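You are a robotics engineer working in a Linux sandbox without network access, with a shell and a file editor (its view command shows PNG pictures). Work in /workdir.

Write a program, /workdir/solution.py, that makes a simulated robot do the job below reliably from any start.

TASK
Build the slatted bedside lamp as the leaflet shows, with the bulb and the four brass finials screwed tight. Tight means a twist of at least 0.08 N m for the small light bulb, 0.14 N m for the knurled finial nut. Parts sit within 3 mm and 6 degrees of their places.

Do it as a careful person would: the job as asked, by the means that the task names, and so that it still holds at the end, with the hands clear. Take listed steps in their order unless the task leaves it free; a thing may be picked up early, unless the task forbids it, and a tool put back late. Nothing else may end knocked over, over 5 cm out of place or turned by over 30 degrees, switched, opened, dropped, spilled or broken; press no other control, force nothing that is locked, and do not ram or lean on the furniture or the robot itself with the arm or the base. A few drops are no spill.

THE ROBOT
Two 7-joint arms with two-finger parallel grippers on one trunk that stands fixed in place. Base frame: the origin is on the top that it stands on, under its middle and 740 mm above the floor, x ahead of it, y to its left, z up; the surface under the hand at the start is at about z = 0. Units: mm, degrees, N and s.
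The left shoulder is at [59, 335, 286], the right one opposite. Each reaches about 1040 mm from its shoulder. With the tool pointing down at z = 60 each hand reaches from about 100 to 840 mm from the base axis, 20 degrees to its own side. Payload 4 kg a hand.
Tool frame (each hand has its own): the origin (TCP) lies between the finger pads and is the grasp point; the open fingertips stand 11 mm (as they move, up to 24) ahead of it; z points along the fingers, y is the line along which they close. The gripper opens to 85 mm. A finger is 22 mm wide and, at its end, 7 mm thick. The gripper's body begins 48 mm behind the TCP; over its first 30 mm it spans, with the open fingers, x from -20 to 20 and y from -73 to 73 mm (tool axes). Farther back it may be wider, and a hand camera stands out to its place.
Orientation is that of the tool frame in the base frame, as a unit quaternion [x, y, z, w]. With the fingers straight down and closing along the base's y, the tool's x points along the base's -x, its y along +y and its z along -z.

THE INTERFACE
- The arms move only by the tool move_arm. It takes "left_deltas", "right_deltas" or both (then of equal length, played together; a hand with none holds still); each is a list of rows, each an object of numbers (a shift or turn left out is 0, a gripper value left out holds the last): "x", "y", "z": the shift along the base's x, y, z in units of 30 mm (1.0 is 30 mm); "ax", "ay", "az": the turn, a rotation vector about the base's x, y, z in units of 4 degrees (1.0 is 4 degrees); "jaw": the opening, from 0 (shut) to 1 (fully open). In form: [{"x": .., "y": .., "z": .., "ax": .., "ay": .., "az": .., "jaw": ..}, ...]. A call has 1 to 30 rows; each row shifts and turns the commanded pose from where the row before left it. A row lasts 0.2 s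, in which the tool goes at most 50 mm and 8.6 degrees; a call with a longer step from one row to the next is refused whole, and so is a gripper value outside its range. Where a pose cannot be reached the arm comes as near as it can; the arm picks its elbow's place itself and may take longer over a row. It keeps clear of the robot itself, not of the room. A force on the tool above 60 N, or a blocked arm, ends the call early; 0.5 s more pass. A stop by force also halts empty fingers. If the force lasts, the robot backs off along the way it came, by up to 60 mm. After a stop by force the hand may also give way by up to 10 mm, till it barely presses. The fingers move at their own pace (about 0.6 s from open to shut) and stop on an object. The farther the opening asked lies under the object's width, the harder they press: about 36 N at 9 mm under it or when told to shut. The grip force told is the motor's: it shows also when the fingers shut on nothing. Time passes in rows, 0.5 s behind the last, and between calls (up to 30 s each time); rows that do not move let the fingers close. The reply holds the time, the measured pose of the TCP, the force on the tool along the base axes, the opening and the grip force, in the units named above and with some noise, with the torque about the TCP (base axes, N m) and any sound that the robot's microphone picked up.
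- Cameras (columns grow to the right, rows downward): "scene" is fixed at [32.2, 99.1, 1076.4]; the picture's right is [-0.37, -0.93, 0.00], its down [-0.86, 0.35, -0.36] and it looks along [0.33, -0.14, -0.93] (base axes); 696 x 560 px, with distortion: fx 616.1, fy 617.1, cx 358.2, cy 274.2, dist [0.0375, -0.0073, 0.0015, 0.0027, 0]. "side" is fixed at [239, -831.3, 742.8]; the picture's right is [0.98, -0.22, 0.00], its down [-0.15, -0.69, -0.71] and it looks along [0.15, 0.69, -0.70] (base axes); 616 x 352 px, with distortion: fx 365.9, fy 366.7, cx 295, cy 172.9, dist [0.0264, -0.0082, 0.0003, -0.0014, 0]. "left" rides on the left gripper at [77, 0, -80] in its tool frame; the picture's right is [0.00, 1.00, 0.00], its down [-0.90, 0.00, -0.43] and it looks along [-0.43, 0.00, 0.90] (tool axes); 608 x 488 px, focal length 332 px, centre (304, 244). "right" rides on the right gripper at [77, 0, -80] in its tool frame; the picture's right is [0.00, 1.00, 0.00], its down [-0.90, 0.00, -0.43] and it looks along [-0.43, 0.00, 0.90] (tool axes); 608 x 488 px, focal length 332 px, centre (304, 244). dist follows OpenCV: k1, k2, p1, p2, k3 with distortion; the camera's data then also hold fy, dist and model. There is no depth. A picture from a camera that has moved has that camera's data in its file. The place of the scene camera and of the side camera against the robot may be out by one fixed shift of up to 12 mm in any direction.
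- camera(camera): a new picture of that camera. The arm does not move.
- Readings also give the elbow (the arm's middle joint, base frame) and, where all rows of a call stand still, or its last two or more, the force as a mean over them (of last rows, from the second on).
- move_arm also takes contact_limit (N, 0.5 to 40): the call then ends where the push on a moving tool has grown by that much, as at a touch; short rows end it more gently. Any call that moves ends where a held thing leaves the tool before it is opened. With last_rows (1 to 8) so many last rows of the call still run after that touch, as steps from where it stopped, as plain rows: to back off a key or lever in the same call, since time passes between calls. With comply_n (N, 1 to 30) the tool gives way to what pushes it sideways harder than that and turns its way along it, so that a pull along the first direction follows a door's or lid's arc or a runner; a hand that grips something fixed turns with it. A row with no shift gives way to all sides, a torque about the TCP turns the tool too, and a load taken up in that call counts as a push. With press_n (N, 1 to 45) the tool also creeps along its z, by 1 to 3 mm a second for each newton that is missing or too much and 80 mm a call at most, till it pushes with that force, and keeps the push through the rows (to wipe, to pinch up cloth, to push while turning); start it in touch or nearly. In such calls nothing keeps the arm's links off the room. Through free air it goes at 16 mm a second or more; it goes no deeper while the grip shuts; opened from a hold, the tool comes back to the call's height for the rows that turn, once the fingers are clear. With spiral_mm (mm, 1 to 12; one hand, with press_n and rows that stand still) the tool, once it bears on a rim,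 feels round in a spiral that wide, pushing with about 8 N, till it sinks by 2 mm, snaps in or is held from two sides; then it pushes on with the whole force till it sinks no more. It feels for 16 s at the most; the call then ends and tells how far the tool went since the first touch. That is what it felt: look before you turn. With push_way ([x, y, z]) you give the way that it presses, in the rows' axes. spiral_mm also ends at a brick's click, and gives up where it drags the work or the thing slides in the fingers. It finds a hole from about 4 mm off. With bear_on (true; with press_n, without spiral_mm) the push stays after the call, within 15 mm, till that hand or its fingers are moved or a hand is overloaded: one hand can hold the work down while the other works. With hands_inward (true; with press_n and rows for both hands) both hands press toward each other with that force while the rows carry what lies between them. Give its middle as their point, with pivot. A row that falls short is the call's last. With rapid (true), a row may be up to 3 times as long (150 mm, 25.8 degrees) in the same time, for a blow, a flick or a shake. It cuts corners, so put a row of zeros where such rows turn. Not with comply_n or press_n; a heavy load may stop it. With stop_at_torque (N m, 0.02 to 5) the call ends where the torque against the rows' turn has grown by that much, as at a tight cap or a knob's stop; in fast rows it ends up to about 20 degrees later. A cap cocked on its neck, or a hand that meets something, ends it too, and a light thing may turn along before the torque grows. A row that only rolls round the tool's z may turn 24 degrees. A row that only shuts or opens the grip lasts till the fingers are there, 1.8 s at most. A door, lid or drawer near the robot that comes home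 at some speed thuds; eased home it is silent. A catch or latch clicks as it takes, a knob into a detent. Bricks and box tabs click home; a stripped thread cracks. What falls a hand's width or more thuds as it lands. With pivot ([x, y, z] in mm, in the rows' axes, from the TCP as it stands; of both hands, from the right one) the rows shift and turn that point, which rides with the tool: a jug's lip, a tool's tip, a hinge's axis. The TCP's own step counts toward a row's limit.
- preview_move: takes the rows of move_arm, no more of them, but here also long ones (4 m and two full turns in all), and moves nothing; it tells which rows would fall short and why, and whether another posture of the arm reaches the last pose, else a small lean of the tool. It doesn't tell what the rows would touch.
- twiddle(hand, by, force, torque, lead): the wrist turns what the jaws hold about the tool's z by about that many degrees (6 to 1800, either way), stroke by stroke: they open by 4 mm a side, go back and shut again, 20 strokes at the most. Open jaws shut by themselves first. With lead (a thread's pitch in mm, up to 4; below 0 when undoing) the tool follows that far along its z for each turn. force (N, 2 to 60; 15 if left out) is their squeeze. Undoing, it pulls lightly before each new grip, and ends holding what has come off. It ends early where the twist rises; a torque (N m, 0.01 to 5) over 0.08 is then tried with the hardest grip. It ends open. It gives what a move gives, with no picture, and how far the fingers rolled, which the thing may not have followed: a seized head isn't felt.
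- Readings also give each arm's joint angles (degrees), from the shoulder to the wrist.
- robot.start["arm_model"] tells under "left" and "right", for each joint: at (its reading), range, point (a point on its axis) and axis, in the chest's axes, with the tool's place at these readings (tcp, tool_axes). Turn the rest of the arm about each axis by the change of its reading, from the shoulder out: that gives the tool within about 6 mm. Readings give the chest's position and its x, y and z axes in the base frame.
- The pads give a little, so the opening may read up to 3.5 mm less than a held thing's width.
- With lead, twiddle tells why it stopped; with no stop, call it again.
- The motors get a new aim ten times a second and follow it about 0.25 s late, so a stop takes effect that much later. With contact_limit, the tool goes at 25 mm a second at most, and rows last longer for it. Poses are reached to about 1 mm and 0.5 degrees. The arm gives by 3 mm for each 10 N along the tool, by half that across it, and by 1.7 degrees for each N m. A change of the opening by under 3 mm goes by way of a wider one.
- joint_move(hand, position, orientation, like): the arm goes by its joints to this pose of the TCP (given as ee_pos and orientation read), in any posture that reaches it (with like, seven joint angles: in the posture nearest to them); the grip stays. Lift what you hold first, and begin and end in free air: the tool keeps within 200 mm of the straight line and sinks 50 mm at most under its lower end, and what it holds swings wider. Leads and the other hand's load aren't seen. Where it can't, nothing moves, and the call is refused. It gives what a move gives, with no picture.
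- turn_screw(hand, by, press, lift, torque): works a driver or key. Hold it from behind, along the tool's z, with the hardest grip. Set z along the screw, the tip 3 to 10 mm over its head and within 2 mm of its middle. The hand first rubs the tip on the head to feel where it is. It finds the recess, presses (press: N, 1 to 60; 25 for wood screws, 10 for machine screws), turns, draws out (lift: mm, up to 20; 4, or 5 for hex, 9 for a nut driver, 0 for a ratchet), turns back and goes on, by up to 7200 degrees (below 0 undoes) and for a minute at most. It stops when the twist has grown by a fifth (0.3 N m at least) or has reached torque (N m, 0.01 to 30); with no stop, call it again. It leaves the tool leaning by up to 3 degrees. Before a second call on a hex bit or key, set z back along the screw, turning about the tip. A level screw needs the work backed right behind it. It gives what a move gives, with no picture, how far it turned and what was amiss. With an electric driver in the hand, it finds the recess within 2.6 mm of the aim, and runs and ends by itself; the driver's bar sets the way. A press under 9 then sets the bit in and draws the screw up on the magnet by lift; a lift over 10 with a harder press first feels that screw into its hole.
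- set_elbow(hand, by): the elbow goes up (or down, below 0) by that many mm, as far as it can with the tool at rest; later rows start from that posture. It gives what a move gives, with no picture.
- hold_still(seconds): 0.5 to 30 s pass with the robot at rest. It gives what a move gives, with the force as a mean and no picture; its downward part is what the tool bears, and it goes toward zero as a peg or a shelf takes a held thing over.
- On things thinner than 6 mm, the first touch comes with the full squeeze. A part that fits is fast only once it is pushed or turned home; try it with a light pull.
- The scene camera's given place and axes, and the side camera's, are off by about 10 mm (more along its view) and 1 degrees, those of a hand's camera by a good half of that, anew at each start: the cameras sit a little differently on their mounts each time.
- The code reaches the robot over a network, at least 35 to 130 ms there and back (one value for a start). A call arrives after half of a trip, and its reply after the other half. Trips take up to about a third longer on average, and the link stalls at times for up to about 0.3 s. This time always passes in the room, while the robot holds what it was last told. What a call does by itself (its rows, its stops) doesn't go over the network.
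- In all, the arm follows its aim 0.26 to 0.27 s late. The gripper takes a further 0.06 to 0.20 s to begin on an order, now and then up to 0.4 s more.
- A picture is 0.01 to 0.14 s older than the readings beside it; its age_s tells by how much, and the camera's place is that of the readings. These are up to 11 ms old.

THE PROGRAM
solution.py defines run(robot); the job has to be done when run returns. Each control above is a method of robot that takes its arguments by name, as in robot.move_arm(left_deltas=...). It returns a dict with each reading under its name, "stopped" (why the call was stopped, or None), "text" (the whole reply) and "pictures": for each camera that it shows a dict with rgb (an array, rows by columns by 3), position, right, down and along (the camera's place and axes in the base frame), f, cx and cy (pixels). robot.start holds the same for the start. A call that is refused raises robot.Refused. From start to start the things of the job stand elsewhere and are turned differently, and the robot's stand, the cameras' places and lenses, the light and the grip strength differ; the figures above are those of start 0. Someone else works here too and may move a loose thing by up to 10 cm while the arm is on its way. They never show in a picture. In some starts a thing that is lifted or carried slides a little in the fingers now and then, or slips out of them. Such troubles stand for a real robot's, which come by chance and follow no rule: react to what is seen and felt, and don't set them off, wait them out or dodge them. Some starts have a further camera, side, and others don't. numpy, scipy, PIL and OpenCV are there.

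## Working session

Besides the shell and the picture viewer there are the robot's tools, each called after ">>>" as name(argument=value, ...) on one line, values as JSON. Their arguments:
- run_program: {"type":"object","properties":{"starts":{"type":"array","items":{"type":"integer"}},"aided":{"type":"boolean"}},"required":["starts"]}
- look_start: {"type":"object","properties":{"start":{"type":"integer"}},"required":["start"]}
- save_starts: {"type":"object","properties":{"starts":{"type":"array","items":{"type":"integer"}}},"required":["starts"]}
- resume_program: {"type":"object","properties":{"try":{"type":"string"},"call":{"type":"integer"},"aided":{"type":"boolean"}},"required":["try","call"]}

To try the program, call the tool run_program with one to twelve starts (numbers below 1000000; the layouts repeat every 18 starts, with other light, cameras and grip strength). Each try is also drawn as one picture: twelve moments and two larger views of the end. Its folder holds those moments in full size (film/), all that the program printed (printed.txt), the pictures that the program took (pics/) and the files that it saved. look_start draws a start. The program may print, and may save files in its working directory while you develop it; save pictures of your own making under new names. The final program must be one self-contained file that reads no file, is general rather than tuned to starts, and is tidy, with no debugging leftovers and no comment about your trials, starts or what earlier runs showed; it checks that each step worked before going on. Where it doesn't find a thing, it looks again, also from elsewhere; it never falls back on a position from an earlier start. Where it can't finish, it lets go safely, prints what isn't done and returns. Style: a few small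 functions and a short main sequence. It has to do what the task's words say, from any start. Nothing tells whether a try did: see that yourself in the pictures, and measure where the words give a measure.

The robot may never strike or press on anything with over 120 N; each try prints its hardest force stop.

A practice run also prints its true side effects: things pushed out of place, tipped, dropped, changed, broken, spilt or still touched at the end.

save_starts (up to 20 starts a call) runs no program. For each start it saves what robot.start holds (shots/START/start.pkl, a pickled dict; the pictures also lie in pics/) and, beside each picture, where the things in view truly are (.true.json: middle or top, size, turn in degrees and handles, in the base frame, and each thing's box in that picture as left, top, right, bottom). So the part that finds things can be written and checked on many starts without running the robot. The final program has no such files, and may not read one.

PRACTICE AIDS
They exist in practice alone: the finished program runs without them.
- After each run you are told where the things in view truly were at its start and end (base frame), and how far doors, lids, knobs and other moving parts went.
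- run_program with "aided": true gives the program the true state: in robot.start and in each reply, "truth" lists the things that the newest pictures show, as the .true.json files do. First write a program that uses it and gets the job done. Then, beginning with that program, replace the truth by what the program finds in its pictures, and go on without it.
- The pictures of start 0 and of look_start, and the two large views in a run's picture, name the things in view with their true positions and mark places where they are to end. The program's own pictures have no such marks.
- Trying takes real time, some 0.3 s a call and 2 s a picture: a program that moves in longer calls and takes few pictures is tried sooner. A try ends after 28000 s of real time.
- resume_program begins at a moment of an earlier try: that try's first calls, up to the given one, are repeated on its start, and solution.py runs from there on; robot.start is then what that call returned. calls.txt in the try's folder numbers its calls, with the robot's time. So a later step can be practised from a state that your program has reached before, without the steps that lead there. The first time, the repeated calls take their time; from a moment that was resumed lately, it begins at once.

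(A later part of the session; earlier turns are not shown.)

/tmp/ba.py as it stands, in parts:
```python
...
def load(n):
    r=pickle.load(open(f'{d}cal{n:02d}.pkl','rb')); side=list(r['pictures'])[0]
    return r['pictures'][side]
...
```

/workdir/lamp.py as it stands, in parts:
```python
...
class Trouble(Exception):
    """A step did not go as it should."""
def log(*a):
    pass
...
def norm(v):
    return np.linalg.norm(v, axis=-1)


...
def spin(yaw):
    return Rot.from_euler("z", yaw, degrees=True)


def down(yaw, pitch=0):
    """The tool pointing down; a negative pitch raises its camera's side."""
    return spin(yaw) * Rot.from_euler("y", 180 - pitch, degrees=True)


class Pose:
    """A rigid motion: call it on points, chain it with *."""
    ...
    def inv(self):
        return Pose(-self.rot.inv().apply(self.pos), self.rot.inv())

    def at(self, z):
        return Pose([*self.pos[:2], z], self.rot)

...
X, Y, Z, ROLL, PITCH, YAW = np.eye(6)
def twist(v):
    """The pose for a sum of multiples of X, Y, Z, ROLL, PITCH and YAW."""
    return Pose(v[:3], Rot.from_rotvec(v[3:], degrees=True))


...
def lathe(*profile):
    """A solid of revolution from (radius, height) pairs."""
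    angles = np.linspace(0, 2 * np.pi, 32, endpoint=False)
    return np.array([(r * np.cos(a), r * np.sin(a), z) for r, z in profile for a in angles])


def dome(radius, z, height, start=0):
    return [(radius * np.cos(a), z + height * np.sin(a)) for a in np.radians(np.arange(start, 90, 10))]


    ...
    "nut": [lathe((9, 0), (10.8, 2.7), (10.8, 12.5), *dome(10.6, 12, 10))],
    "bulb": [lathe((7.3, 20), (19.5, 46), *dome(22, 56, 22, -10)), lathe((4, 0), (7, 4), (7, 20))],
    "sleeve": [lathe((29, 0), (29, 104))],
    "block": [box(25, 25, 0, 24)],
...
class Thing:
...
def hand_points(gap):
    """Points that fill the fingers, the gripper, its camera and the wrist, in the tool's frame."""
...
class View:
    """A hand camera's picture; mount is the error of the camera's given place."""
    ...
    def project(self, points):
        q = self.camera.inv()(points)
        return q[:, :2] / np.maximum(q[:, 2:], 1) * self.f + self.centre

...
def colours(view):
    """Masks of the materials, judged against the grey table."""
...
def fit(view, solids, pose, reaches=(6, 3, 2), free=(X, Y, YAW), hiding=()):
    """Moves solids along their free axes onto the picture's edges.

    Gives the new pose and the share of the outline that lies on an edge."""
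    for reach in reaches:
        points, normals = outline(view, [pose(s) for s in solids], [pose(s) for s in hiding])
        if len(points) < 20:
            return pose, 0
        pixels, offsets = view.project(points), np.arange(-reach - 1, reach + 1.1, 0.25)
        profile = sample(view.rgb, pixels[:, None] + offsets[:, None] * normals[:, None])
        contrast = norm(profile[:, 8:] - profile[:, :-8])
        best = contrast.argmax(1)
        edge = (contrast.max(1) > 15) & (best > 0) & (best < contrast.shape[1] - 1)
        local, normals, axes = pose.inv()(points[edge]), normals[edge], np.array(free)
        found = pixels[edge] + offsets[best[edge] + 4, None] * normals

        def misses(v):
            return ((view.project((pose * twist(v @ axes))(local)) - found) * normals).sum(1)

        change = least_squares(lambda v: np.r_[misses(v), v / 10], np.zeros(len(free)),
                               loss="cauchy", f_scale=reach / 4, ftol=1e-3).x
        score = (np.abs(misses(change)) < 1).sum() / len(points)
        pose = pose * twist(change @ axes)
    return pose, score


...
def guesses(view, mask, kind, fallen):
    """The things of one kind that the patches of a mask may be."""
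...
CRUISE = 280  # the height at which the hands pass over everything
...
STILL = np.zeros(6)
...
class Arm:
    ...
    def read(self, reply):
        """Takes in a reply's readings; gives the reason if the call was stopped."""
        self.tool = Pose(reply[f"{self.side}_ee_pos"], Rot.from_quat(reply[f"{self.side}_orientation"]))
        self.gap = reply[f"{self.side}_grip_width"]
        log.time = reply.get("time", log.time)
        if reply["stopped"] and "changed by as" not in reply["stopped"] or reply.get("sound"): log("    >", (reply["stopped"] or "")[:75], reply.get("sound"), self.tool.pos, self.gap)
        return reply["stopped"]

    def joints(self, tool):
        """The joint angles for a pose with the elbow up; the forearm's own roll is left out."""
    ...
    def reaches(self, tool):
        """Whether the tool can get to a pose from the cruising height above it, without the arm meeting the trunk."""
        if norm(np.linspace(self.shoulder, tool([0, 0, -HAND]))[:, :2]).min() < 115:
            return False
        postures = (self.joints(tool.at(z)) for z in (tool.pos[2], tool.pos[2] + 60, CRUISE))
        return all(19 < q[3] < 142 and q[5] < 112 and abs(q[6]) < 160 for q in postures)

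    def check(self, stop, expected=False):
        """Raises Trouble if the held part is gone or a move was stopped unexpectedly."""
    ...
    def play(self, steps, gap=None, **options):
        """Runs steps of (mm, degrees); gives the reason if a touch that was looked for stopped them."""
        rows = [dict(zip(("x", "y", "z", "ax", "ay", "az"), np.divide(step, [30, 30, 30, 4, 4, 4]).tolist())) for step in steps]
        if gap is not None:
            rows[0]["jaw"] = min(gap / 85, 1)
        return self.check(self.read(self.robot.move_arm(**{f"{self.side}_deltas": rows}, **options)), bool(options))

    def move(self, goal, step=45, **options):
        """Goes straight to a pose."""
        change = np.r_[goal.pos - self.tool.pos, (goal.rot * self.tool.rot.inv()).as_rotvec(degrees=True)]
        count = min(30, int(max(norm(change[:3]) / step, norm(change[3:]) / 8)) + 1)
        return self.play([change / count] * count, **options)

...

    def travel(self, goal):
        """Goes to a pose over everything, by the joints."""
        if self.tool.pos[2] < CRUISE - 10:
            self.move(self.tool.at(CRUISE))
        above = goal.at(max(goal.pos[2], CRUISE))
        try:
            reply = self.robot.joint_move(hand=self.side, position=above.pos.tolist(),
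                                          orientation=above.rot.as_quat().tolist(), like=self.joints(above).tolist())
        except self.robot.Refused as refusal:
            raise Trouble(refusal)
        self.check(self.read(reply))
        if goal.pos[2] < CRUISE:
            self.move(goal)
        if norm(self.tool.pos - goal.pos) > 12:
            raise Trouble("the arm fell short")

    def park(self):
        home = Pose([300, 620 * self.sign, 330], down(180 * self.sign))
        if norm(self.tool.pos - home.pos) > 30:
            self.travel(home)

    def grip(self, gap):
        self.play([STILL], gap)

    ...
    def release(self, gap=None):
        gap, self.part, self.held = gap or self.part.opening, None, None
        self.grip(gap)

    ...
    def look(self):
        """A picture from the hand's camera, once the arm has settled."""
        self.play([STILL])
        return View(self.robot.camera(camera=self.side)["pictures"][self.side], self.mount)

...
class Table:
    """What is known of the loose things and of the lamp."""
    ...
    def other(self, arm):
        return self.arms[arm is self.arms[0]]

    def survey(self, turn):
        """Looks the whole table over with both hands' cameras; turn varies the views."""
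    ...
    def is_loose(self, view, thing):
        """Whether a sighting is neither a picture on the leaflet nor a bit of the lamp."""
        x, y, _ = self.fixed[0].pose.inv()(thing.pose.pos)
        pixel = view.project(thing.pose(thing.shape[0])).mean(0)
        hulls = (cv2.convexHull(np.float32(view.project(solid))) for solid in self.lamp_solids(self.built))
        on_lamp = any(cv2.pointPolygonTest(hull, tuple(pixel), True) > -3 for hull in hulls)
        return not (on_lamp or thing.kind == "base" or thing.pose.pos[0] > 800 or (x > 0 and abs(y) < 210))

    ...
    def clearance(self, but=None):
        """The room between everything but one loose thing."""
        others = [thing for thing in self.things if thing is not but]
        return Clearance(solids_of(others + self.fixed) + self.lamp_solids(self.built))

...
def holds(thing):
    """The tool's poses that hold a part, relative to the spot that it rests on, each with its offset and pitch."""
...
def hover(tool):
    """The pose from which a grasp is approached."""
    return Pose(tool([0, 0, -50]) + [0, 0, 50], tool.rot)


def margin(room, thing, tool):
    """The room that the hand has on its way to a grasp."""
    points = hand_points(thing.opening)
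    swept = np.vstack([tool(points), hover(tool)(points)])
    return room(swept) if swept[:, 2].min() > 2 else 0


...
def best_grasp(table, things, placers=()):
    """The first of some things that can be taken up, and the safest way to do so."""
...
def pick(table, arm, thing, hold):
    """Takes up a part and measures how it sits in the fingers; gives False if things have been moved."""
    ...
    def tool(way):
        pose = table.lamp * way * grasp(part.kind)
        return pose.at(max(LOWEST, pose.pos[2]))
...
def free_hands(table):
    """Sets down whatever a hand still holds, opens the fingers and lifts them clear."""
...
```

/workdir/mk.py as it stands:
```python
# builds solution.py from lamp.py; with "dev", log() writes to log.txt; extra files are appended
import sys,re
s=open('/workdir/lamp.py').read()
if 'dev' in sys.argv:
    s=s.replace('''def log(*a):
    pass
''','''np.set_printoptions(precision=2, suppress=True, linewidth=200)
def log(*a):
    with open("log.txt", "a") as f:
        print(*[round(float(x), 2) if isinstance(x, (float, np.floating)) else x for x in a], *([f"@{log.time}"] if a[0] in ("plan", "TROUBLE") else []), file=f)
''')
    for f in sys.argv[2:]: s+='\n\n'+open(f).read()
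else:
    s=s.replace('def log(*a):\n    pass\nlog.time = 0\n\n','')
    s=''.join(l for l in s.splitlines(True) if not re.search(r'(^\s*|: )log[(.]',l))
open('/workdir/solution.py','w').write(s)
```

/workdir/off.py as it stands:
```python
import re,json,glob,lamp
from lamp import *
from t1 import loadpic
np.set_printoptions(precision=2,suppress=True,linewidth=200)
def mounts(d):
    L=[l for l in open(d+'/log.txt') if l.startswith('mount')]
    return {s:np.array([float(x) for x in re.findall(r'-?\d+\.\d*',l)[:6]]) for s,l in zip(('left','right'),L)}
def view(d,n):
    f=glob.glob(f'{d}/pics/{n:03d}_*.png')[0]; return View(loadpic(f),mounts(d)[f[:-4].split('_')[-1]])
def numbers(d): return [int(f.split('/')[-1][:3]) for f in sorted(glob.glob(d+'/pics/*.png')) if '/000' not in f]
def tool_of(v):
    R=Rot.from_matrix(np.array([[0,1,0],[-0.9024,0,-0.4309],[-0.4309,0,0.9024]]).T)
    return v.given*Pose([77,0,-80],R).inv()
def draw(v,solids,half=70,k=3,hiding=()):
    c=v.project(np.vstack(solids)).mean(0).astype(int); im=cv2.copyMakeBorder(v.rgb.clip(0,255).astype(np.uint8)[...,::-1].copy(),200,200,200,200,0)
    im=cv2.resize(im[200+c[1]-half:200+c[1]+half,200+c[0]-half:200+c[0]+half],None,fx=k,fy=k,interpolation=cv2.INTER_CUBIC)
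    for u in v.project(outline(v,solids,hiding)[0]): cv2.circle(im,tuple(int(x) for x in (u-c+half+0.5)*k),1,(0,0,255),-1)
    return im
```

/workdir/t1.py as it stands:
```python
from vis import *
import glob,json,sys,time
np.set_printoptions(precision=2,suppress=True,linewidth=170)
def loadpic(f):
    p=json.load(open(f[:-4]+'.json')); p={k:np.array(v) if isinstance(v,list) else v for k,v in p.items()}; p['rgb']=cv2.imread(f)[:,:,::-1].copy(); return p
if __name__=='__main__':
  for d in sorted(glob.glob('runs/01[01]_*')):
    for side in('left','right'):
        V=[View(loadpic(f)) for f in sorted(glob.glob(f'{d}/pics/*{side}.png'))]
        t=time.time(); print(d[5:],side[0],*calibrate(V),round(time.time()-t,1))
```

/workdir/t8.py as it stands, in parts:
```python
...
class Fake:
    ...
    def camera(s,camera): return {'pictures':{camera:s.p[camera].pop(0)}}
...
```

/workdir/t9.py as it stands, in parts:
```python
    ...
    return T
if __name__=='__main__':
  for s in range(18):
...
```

View /workdir/v/a.png

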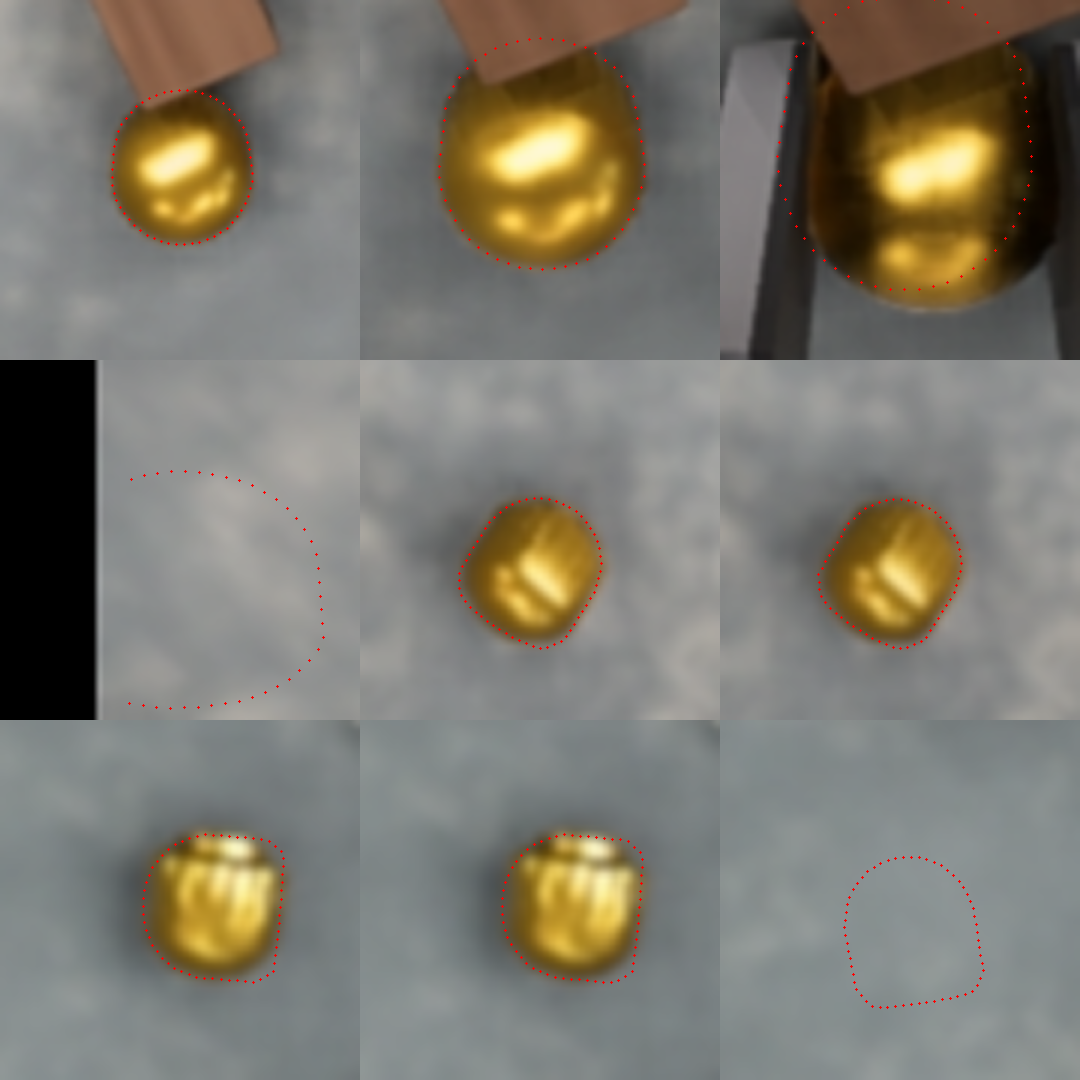

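```bash
cd /workdir && python - <<'E'
s=open('/workdir/lamp.py').read()
def rep(a,b):
    global s
    assert s.count(a)==1,(s.count(a),a)
    s=s.replace(a,b)
rep('*dome(22, 56, 22, -10))','*dome(22.6, 55.5, 22.5, -10))')
rep('[lathe((29, 0), (29, 104))]','[lathe((29, 0), (29, 104)), lathe((25.5, 104))]')
rep('''        score = (np.abs(misses(change)) < 1).sum() / len(points)''','''        tolerance = np.maximum(1, 0.5 * view.f / norm(points[edge] - view.camera.pos))
        score = (np.abs(misses(change)) < tolerance).sum() / len(points)''')
a=s.index('    def travel(self, goal):'); b=s.index('    def park(self)')
s=s[:a]+'''    def swing(self, pose):
        """Goes to a pose by the joints; tells whether there was a way."""
        try:
            reply = self.robot.joint_move(hand=self.side, position=pose.pos.tolist(),
                                          orientation=pose.rot.as_quat().tolist(), like=self.joints(pose).tolist())
        except self.robot.Refused:
            log("  refused", pose.pos, pose.tilt)
            return False
        self.check(self.read(reply))
        return True

    def travel(self, goal):
        """Goes to a pose over everything."""
        if self.tool.pos[2] < CRUISE - 10:
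            self.move(self.tool.at(CRUISE))
        above, detour = goal.at(max(goal.pos[2], CRUISE)), Pose([430, 200 * self.sign, CRUISE], down(180))
        if not (self.swing(above) or self.swing(detour) and self.swing(above)):
            raise Trouble("the arm finds no way")
        if goal.pos[2] < CRUISE:
            self.move(goal)
        if norm(self.tool.pos - goal.pos) > 12:
            raise Trouble("the arm fell short")

'''+s[b:]
open('/workdir/lamp.py','w').write(s)
E
cat > drop2.py <<'E'
import json
def shot(robot,arm,tag,near):
    arm.play([STILL]); r=robot.camera(camera=arm.side)
    T=[(t['centre'],t['yaw'],t['tilt']) for t in r.get('truth',[]) if 'finial' in t['name'] and norm(np.array(t['centre'][:2])-near[:2])<60]
    log("SHOT",json.dumps([tag,str(r.get('taken')),list(map(float,near)),T]))
    return View(r['pictures'][arm.side],arm.mount)
def run(robot):
    table=Table(robot); table.survey(0); rng=np.random.default_rng(int(abs(table.lamp.yaw)*100))
    for k,thing in enumerate([t for t in table.things if t.kind=='nut']):
        try:
            if k==0:
                room=table.clearance(thing)
                o=[(margin(room,thing,thing.pose*h),i,a,h) for i,(h,_,p) in enumerate(holds(thing)) if p==40 for a in table.arms if a.reaches(thing.pose*h)]
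                m,_,arm,h=max(o,key=lambda x:x[:2])
                if m>8:
                    table.other(arm).park(); arm.grip(70); arm.travel(hover(thing.pose*h)); arm.move(thing.pose*h*twist(-12*Z),5,contact_limit=5); shot(robot,arm,'side',thing.pose.pos)
                    arm.move(hover(arm.tool))
            _,arm,hold,direct=best_grasp(table,[thing],table.arms)
            if not pick(table,arm,thing,hold): continue
            room=table.clearance()
            P=[p for p in itertools.product(range(300,520,20),range(-300,301,20),[0]) if 380<norm((p-arm.shoulder)[:2])<560 and norm(p-table.lamp.pos)>200]
            p=np.array(max(P,key=lambda p:room(np.array([p]))))
            arm.travel(Pose(p+[0,0,[260,60,120,35][k]],spin(180+rng.uniform(-40,40)))*twist(rng.uniform(30,55)*PITCH)*arm.held.inv())
            arm.release(); arm.move(arm.tool.at(CRUISE)); arm.travel(Pose(p+[0,0,CRUISE],down(180)))
            robot.hold_still(seconds=3)
            old=list(table.things); v=arm.look()
            found=[g.pose for g in guesses(v,colours(v)['brass'],'nut',False) if table.is_loose(v,g) and all(norm(g.pose.pos-t.pose.pos)>20 for t in old)]
            if not found: log("lost"); continue
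            q=min(found,key=lambda g:norm(g.pos-p)).pos; table.things.append(Thing('block',Pose(q)))
            if norm(q-table.lamp.pos)<170: log("near lamp"); continue
            for yaw,pitch,z in ((0,0,128),(0,0,58),(110,-25,110),(-100,20,110),(40,-40,110)):
                g=Pose(q+[0,0,11],down(180+yaw,pitch))*twist(-(z-11)*Z)
                if arm.reaches(g) and table.clearance(table.things[-1])(g(hand_points(36)))>8:
                    arm.travel(g); shot(robot,arm,f'{k} {pitch} {z}',q)
        except Trouble as t: log("TROUBLE drop",t); free_hands(table)
    for arm in table.arms: arm.park()
E
python mk.py dev drop2.py
```

```text
(no output)
```

>>> run_program(starts=[104,105,106,107], aided=true)

```text
start 104: the program ran to its end; ended at 357 s after 199 calls; force stops 0; side effects: none; picture: runs/027_start104/film.png
truly, at the start (base frame, mm): lamp base middle [382.0, 40.0, 75.0], turned 172.0 degrees; frosted sleeve middle [147.0, -199.0, 52.0], turned 163.0 degrees; walnut slat middle [356.0, 439.0, 11.0], turned -175.0 degrees; walnut slat middle [402.0, 370.0, 11.0], turned 0.0 degrees; maple slat middle [316.0, -135.0, 11.0], turned -42.0 degrees; maple slat middle [368.0, -343.0, 11.0], turned -62.0 degrees; walnut slat middle [277.0, 275.0, 11.0], turned 1.0 degrees; walnut slat middle [283.0, 202.0, 11.0], turned 19.0 degrees; maple slat middle [196.0, 65.0, 11.0], turned 83.0 degrees; maple slat middle [410.0, -162.0, 11.0], turned -83.0 degrees; walnut slat middle [539.0, 321.0, 11.0], turned 82.0 degrees; walnut slat middle [553.0, -2.0, 11.0], turned -63.0 degrees; small light bulb middle [524.0, -262.0, 39.0], turned 58.0 degrees; knurled finial nut middle [195.0, 460.0, 11.0], turned 0.0 degrees; knurled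 finial nut middle [396.0, 294.0, 11.0], turned 127.0 degrees; knurled finial nut middle [424.0, 180.0, 11.0], turned -167.0 degrees
truly, at the end (base frame, mm): lamp base middle [382.0, 40.0, 75.0], turned 172.0 degrees; frosted sleeve middle [147.0, -199.0, 52.0], turned 163.0 degrees; walnut slat middle [356.0, 439.0, 11.0], turned -175.0 degrees; walnut slat middle [402.0, 370.0, 11.0], turned 0.0 degrees; maple slat middle [316.0, -135.0, 11.0], turned -42.0 degrees; maple slat middle [368.0, -343.0, 11.0], turned -62.0 degrees; walnut slat middle [277.0, 275.0, 11.0], turned 1.0 degrees; walnut slat middle [283.0, 202.0, 11.0], turned 19.0 degrees; maple slat middle [196.0, 65.0, 11.0], turned 83.0 degrees; maple slat middle [410.0, -162.0, 11.0], turned -83.0 degrees; walnut slat middle [544.0, 320.0, 11.0], turned 86.0 degrees; walnut slat middle [553.0, -2.0, 11.0], turned -63.0 degrees; small light bulb middle [524.0, -262.0, 39.0], turned 58.0 degrees; knurled finial nut middle [396.0, 270.0, 11.0], turned -122.0 degrees; knurled finial nut middle [421.0, 298.0, 11.0], turned 38.0 degrees; knurled finial nut middle [517.0, 260.0, 11.0], turned 96.0 degrees

start 105: the program ran to its end; ended at 323 s after 167 calls; force stops 0; side effects: none; picture: runs/027_start105/film.png
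truly, at the start (base frame, mm): lamp base middle [352.0, -87.0, 75.0], turned 4.0 degrees; frosted sleeve middle [413.0, -378.0, 52.0], turned -59.0 degrees; walnut slat middle [395.0, 195.0, 11.0], turned 176.0 degrees; walnut slat middle [423.0, 360.0, 11.0], turned -169.0 degrees; maple slat middle [575.0, -345.0, 11.0], turned -159.0 degrees; maple slat middle [272.0, -290.0, 11.0], turned -162.0 degrees; walnut slat middle [269.0, 290.0, 11.0], turned -166.0 degrees; walnut slat middle [535.0, -78.0, 11.0], turned 175.0 degrees; maple slat middle [177.0, -27.0, 11.0], turned 81.0 degrees; maple slat middle [193.0, -411.0, 11.0], turned 2.0 degrees; walnut slat middle [348.0, 146.0, 11.0], turned 7.0 degrees; walnut slat middle [319.0, 66.0, 11.0], turned -17.0 degrees; small light bulb middle [570.0, -236.0, 39.0], turned 91.0 degrees; knurled finial nut middle [520.0, 238.0, 11.0], turned 72.0 degrees; knurled finial nut middle [190.0, 230.0, 11.0], turned 89.0 degrees; knurled finial nut middle [520.0, 65.0, 11.0], turned -148.0 degrees
truly, at the end (base frame, mm): lamp base middle [352.0, -87.0, 75.0], turned 4.0 degrees; frosted sleeve middle [413.0, -378.0, 52.0], turned -59.0 degrees; walnut slat middle [395.0, 195.0, 11.0], turned 176.0 degrees; walnut slat middle [423.0, 360.0, 11.0], turned -169.0 degrees; maple slat middle [575.0, -345.0, 11.0], turned -159.0 degrees; maple slat middle [272.0, -290.0, 11.0], turned -162.0 degrees; walnut slat middle [269.0, 290.0, 11.0], turned -166.0 degrees; walnut slat middle [535.0, -78.0, 11.0], turned 175.0 degrees; maple slat middle [177.0, -27.0, 11.0], turned 81.0 degrees; maple slat middle [193.0, -411.0, 11.0], turned 2.0 degrees; walnut slat middle [348.0, 146.0, 11.0], turned 7.0 degrees; walnut slat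 middle [319.0, 66.0, 11.0], turned -17.0 degrees; small light bulb middle [570.0, -236.0, 39.0], turned 91.0 degrees; knurled finial nut middle [448.0, 109.0, 11.0], turned 125.0 degrees; knurled finial nut middle [474.0, -277.0, 11.0], turned 13.0 degrees; knurled finial nut middle [421.0, 268.0, 11.0], turned 129.0 degrees

start 106: the program ran to its end; ended at 374 s after 204 calls; force stops 0; side effects: none; picture: runs/027_start106/film.png
truly, at the start (base frame, mm): lamp base middle [379.0, -194.0, 75.0], turned 43.0 degrees; frosted sleeve middle [244.0, -558.0, 52.0], turned -151.0 degrees; walnut slat middle [253.0, 276.0, 11.0], turned 178.0 degrees; walnut slat middle [146.0, 133.0, 11.0], turned 147.0 degrees; maple slat middle [482.0, -537.0, 11.0], turned 2.0 degrees; maple slat middle [295.0, -422.0, 11.0], turned -16.0 degrees; walnut slat middle [424.0, 137.0, 11.0], turned 89.0 degrees; walnut slat middle [305.0, 103.0, 11.0], turned -24.0 degrees; maple slat middle [330.0, -345.0, 11.0], turned 3.0 degrees; maple slat middle [576.0, -263.0, 11.0], turned 106.0 degrees; walnut slat middle [364.0, 24.0, 11.0], turned 6.0 degrees; walnut slat middle [285.0, -45.0, 11.0], turned -178.0 degrees; small light bulb middle [537.0, -450.0, 39.0], turned 18.0 degrees; knurled finial nut middle [472.0, 126.0, 11.0], turned -10.0 degrees; knurled finial nut middle [341.0, 344.0, 11.0], turned 119.0 degrees; knurled finial nut middle [455.0, -36.0, 11.0], turned 162.0 degrees
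truly, at the end (base frame, mm): lamp base middle [379.0, -194.0, 75.0], turned 43.0 degrees; frosted sleeve middle [244.0, -558.0, 52.0], turned -151.0 degrees; walnut slat middle [253.0, 276.0, 11.0], turned 178.0 degrees; walnut slat middle [146.0, 133.0, 11.0], turned 147.0 degrees; maple slat middle [482.0, -537.0, 11.0], turned 2.0 degrees; maple slat middle [295.0, -422.0, 11.0], turned -16.0 degrees; walnut slat middle [424.0, 137.0, 11.0], turned 89.0 degrees; walnut slat middle [305.0, 103.0, 11.0], turned -24.0 degrees; maple slat middle [330.0, -345.0, 11.0], turned 3.0 degrees; maple slat middle [576.0, -263.0, 11.0], turned 106.0 degrees; walnut slat middle [364.0, 24.0, 11.0], turned 6.0 degrees; walnut slat middle [285.0, -45.0, 11.0], turned -178.0 degrees; small light bulb middle [537.0, -450.0, 39.0], turned 18.0 degrees; knurled finial nut middle [465.0, 67.0, 11.0], turned -20.0 degrees; knurled finial nut middle [480.0, 137.0, 11.0], turned 109.0 degrees; knurled finial nut middle [458.0, -30.0, 11.0], turned -138.0 degrees

start 107: the program ran to its end; ended at 466 s after 239 calls; force stops 0; side effects: none; picture: runs/027_start107/film.png
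truly, at the start (base frame, mm): lamp base middle [358.0, -283.0, 75.0], turned -1.0 degrees; frosted sleeve middle [554.0, -567.0, 52.0], turned -81.0 degrees; walnut slat middle [445.0, 205.0, 11.0], turned 124.0 degrees; walnut slat middle [243.0, 89.0, 11.0], turned -11.0 degrees; maple slat middle [145.0, -508.0, 11.0], turned -34.0 degrees; maple slat middle [263.0, -656.0, 11.0], turned 52.0 degrees; walnut slat middle [310.0, 226.0, 11.0], turned 96.0 degrees; walnut slat middle [357.0, -13.0, 11.0], turned -2.0 degrees; maple slat middle [257.0, -410.0, 11.0], turned -1.0 degrees; maple slat middle [318.0, -489.0, 11.0], turned 23.0 degrees; walnut slat middle [294.0, -147.0, 11.0], turned 12.0 degrees; walnut slat middle [181.0, -67.0, 11.0], turned -11.0 degrees; small light bulb middle [494.0, -367.0, 39.0], turned 16.0 degrees; knurled finial nut middle [487.0, -100.0, 11.0], turned -15.0 degrees; knurled finial nut middle [370.0, 27.0, 11.0], turned 58.0 degrees; knurled finial nut middle [499.0, 8.0, 11.0], turned 12.0 degrees
truly, at the end (base frame, mm): lamp base middle [358.0, -283.0, 75.0], turned -1.0 degrees; frosted sleeve middle [554.0, -567.0, 52.0], turned -81.0 degrees; walnut slat middle [445.0, 205.0, 11.0], turned 124.0 degrees; walnut slat middle [243.0, 89.0, 11.0], turned -11.0 degrees; maple slat middle [145.0, -508.0, 11.0], turned -34.0 degrees; maple slat middle [263.0, -656.0, 11.0], turned 52.0 degrees; walnut slat middle [310.0, 226.0, 11.0], turned 96.0 degrees; walnut slat middle [357.0, -13.0, 11.0], turned -2.0 degrees; maple slat middle [257.0, -410.0, 11.0], turned -1.0 degrees; maple slat middle [318.0, -489.0, 11.0], turned 23.0 degrees; walnut slat middle [294.0, -147.0, 11.0], turned 12.0 degrees; walnut slat middle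 [181.0, -67.0, 11.0], turned -11.0 degrees; small light bulb middle [494.0, -367.0, 39.0], turned 16.0 degrees; knurled finial nut middle [475.0, -113.0, 12.0], turned -81.0 degrees; knurled finial nut middle [410.0, 82.0, 12.0], turned -63.0 degrees; knurled finial nut middle [561.0, 255.0, 11.0], turned 76.0 degrees
```

```bash
cd /workdir && grep -hE "TROUBLE|refused|lost|near lamp|slide" runs/027_*/log.txt | cut -c1-120; for d in runs/027_*; do grep -h SHOT $d/log.txt | python -c "
import sys,json
last=None
for l in sys.stdin:
    t,n,q,T=json.loads(l[5:])
    if t[0]!=last: print(t,n,[round(x) for x in q[:2]],T)
    last=t[0]"; done; grep camera runs/027_start104/calls.txt | wc -l; ls runs/027_start104/pics/*.png | wc -l; ls runs/027_start104/pics | sed -n 35,50p
```

```text
TROUBLE drop the arm fell short
  slide 21.5 [ 0.    0.   -0.11] [0. 0. 0.] 0.45
near lamp
TROUBLE drop the arm fell short
  refused [420.62 268.49 280.  ] 0.34
  slide 21.7 [-0.   -0.   -1.83] [ 0.  0. -0.] 0.68
lost
side  [425, 179] [[[424.0, 180.0, 11.0], -167.0, 0]]
0 0 128  [519, 258] [[[517.0, 260.0, 11.0], 96.0, 138]]
3 0 128  [395, 270] [[[396.0, 270.0, 11.0], -122.0, 90], [[421.0, 298.0, 11.0], 38.0, 0]]
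side  [188, 230] [[[190.0, 230.0, 11.0], 89.0, 0]]
0 0 128  [469, -276] [[[474.0, -277.0, 11.0], 13.0, 180]]
side  [470, 128] [[[472.0, 126.0, 11.0], -10.0, 0]]
1 0 128  [430, 277] []
2 0 128  [454, -31] [[[458.0, -30.0, 11.0], -138.0, 166]]
3 0 128  [480, 138] [[[480.0, 137.0, 11.0], 109.0, 90]]
0 0 128  [391, 192] []
1 0 128  [476, -113] [[[475.0, -113.0, 12.0], -81.0, 48]]
2 0 128  [559, 256] [[[561.0, 255.0, 11.0], 76.0, 0]]
3 0 128  [411, 82] [[[410.0, 82.0, 12.0], -63.0, 48]]
39
43
058_right.json
058_right.png
068_left.json
068_left.png
076_left.json
076_left.png
080_left.json
080_left.png
088_left.json
088_left.png
099_left.json
099_left.png
104_left.json
104_left.png
109_left.json
109_left.png
```

```bash
cd /workdir && cat > nutdata.py <<'E'
from off import *
def data():
    out=[]
    for d in sorted(glob.glob('runs/027_*')):
        V=[view(d,n) for n in numbers(d)]; i=0; tools=[tool_of(v) for v in V]
        for l in open(d+'/log.txt'):
            if not l.startswith('SHOT'): continue
            t,_,q,T=json.loads(l[5:])
            if not T: continue
            if t=='side': i=next(j for j in range(14,len(V)) if abs(tools[j].tilt-40)<2 and tools[j].pos[2]<60)
            else:
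                _,p,z=map(int,t.split()); i=next(j for j in range(i+1,len(V)) if abs(tools[j].tilt-abs(p))<2 and norm(tools[j]([0,0,z-11])-[*q[:2],11])<9)
            c,yaw,tilt=min(T,key=lambda x:norm(np.array(x[0][:2])-q[:2]))
            out.append((d[-3:]+t,V[i],np.array(c),yaw,tilt))
    return out
if __name__=='__main__':
    D=data(); import pickle; pickle.dump(D,open('v/nuts.pkl','wb'))
    ims=[]
    for t,v,c,yaw,tilt in D:
        u=v.project(c[None])[0].astype(int); h=int(17*v.f/norm(v.camera.pos-c))
        im=cv2.resize(v.rgb.clip(0,255).astype(np.uint8)[u[1]-h:u[1]+h,u[0]-h:u[0]+h,::-1],(160,160),interpolation=cv2.INTER_CUBIC)
        cv2.putText(im,f'{t[3:]} t{tilt}',(2,12),0,0.45,(0,0,255),1); ims.append(im)
    while len(ims)%8: ims.append(ims[0]*0)
    cv2.imwrite('v/a.png',np.vstack([np.hstack(ims[i:i+8]) for i in range(0,len(ims),8)]))
E
python nutdata.py
```

```text
(no output)
```

View /workdir/v/a.png

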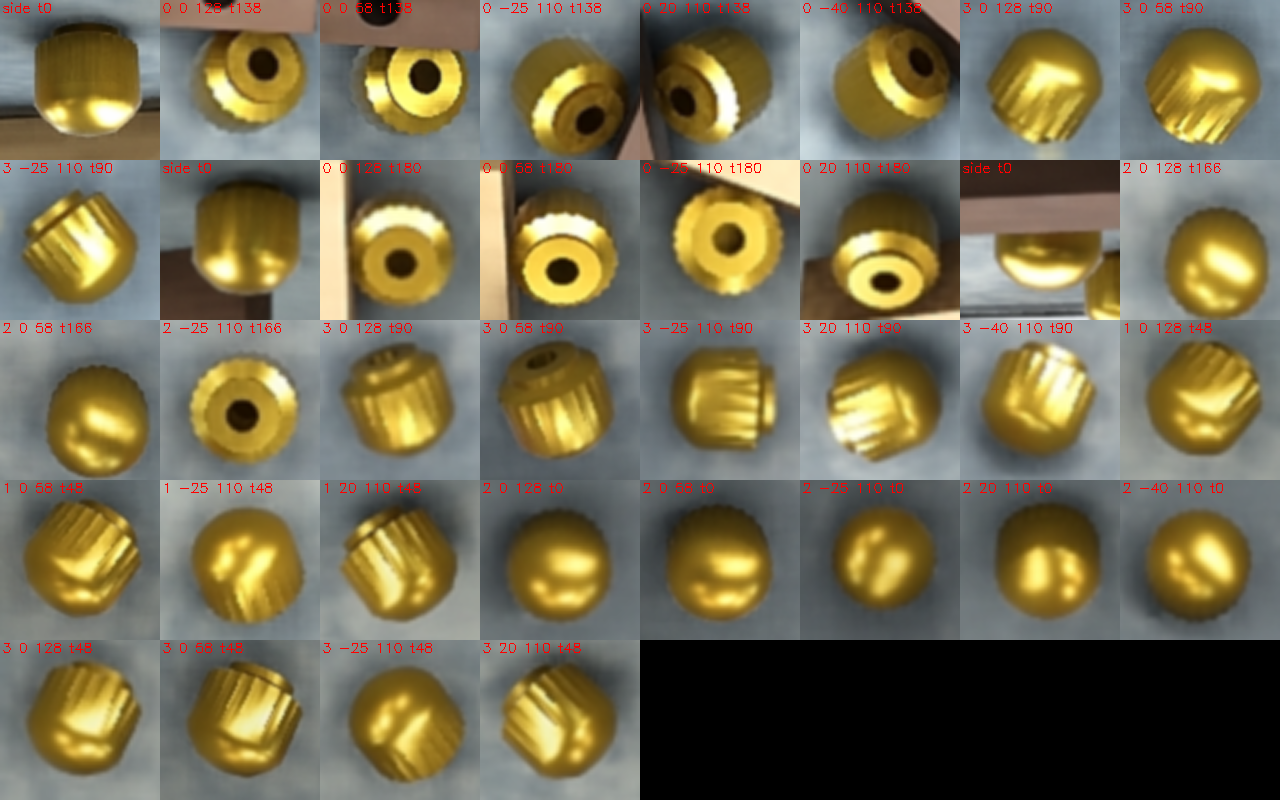

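```bash
cd /workdir && cat > t14.py <<'E'
from off import *
import pickle,time,itertools,collections
D=[x for x in pickle.load(open('v/nuts.pkl','rb')) if not x[0].startswith('1062 0') and x[0]!='106side']
def shape(r1,z2,R,z3,a,b): return [lathe((r1,0),(R,z2),(R,z3),(R-a,z3+(22-z3)*0.55),(b,21.3),(1,22))]
def rest(S,tilt):
    p=twist(tilt*PITCH)*twist(-11*Z); return twist(-p(S[0])[:,2].min()*Z)*p
G=collections.defaultdict(list)
for x in D: G[x[0][:4]].append(x)
def score(S,g,tilt,yaw):
    s=[rest(S,tilt)(S[0])]
    return np.mean([fit(v,s,Pose([*c[:2],0],spin(yaw)),(4,2),(X,Y))[1] for _,v,c,_,_ in g])
P=np.array([7.3,4.2,10.9,14.5,2,4.5])
yaws={k:max(range(0,360,10),key=lambda y:score(shape(*P),g,g[0][4],y)) if 0<g[0][4]<180 else 0 for k,g in G.items()}
print(yaws,{k:g[0][3:] for k,g in G.items()})
tot=lambda P:np.mean([score(shape(*P),g,g[0][4],yaws[k]) for k,g in G.items()])
b=tot(P); print(b)
for st in (1,0.5,0.25):
    for i in range(6):
        for sg in (1,-1):
            while True:
                Q=P.copy(); Q[i]+=sg*st*(0.3 if i==2 else 1); t=tot(Q)
                if t>b+0.001: P,b=Q,t
                else: break
    print(P,b,flush=True)
S=shape(*P)
for k,g in G.items():
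    H=[(score(S,g,t,y),t,y) for t in (0,48,90,138,172) for y in (range(0,360,30) if 0<t<170 else [0])]
    print(k,len(g),g[0][4],yaws[k],[(round(float(s),2),t,y) for s,t,y in sorted(H)[::-1][:4]],'up',round(H[0][0],2))
E
time python t14.py
```

```text
{'104s': 0, '1040': 140, '1043': 330, '105s': 0, '1050': 0, '1062': 90, '1063': 200, '1071': 130, '1072': 0, '1073': 150} {'104s': (-167.0, 0), '1040': (96.0, 138), '1043': (-122.0, 90), '105s': (89.0, 0), '1050': (13.0, 180), '1062': (-138.0, 166), '1063': (109.0, 90), '1071': (-81.0, 48), '1072': (76.0, 0), '1073': (-63.0, 48)}
0.8556388888888888
[ 6.3  4.2 10.9 14.5  2.   5.5] 0.8705833333333333
[ 6.3  4.2 10.9 14.5  2.   5.5] 0.8705833333333333
[ 6.05  4.2  10.9  14.5   2.    5.5 ] 0.8720555555555555
104s 1 0 0 [(0.97, 0, 0), (0.68, 90, 240), (0.62, 90, 270), (0.6, 172, 0)] up 0.97
1040 5 138 140 [(0.71, 138, 150), (0.66, 138, 120), (0.63, 138, 180), (0.56, 48, 150)] up 0.5
1043 3 90 330 [(0.94, 90, 330), (0.82, 90, 150), (0.76, 138, 300), (0.76, 138, 150)] up 0.61
105s 1 0 0 [(0.88, 0, 0), (0.67, 90, 270), (0.67, 90, 90), (0.65, 90, 60)] up 0.88
1050 4 180 0 [(0.75, 172, 0), (0.63, 138, 180), (0.63, 0, 0), (0.62, 90, 270)] up 0.63
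1062 1 166 90 [(1.0, 0, 0), (0.7, 90, 270), (0.67, 90, 240), (0.65, 90, 300)] up 1.0
1063 5 90 200 [(0.75, 90, 210), (0.74, 48, 210), (0.72, 90, 30), (0.71, 138, 30)] up 0.69
1071 4 48 130 [(0.84, 48, 120), (0.82, 138, 300), (0.75, 138, 150), (0.75, 48, 150)] up 0.67
1072 5 0 0 [(0.95, 0, 0), (0.73, 172, 0), (0.66, 90, 180), (0.66, 90, 0)] up 0.95
1073 4 48 150 [(0.96, 48, 150), (0.9, 138, 330), (0.81, 90, 150), (0.79, 90, 330)] up 0.75
real	0m19.357s
user	0m19.410s
sys	0m0.120s
```

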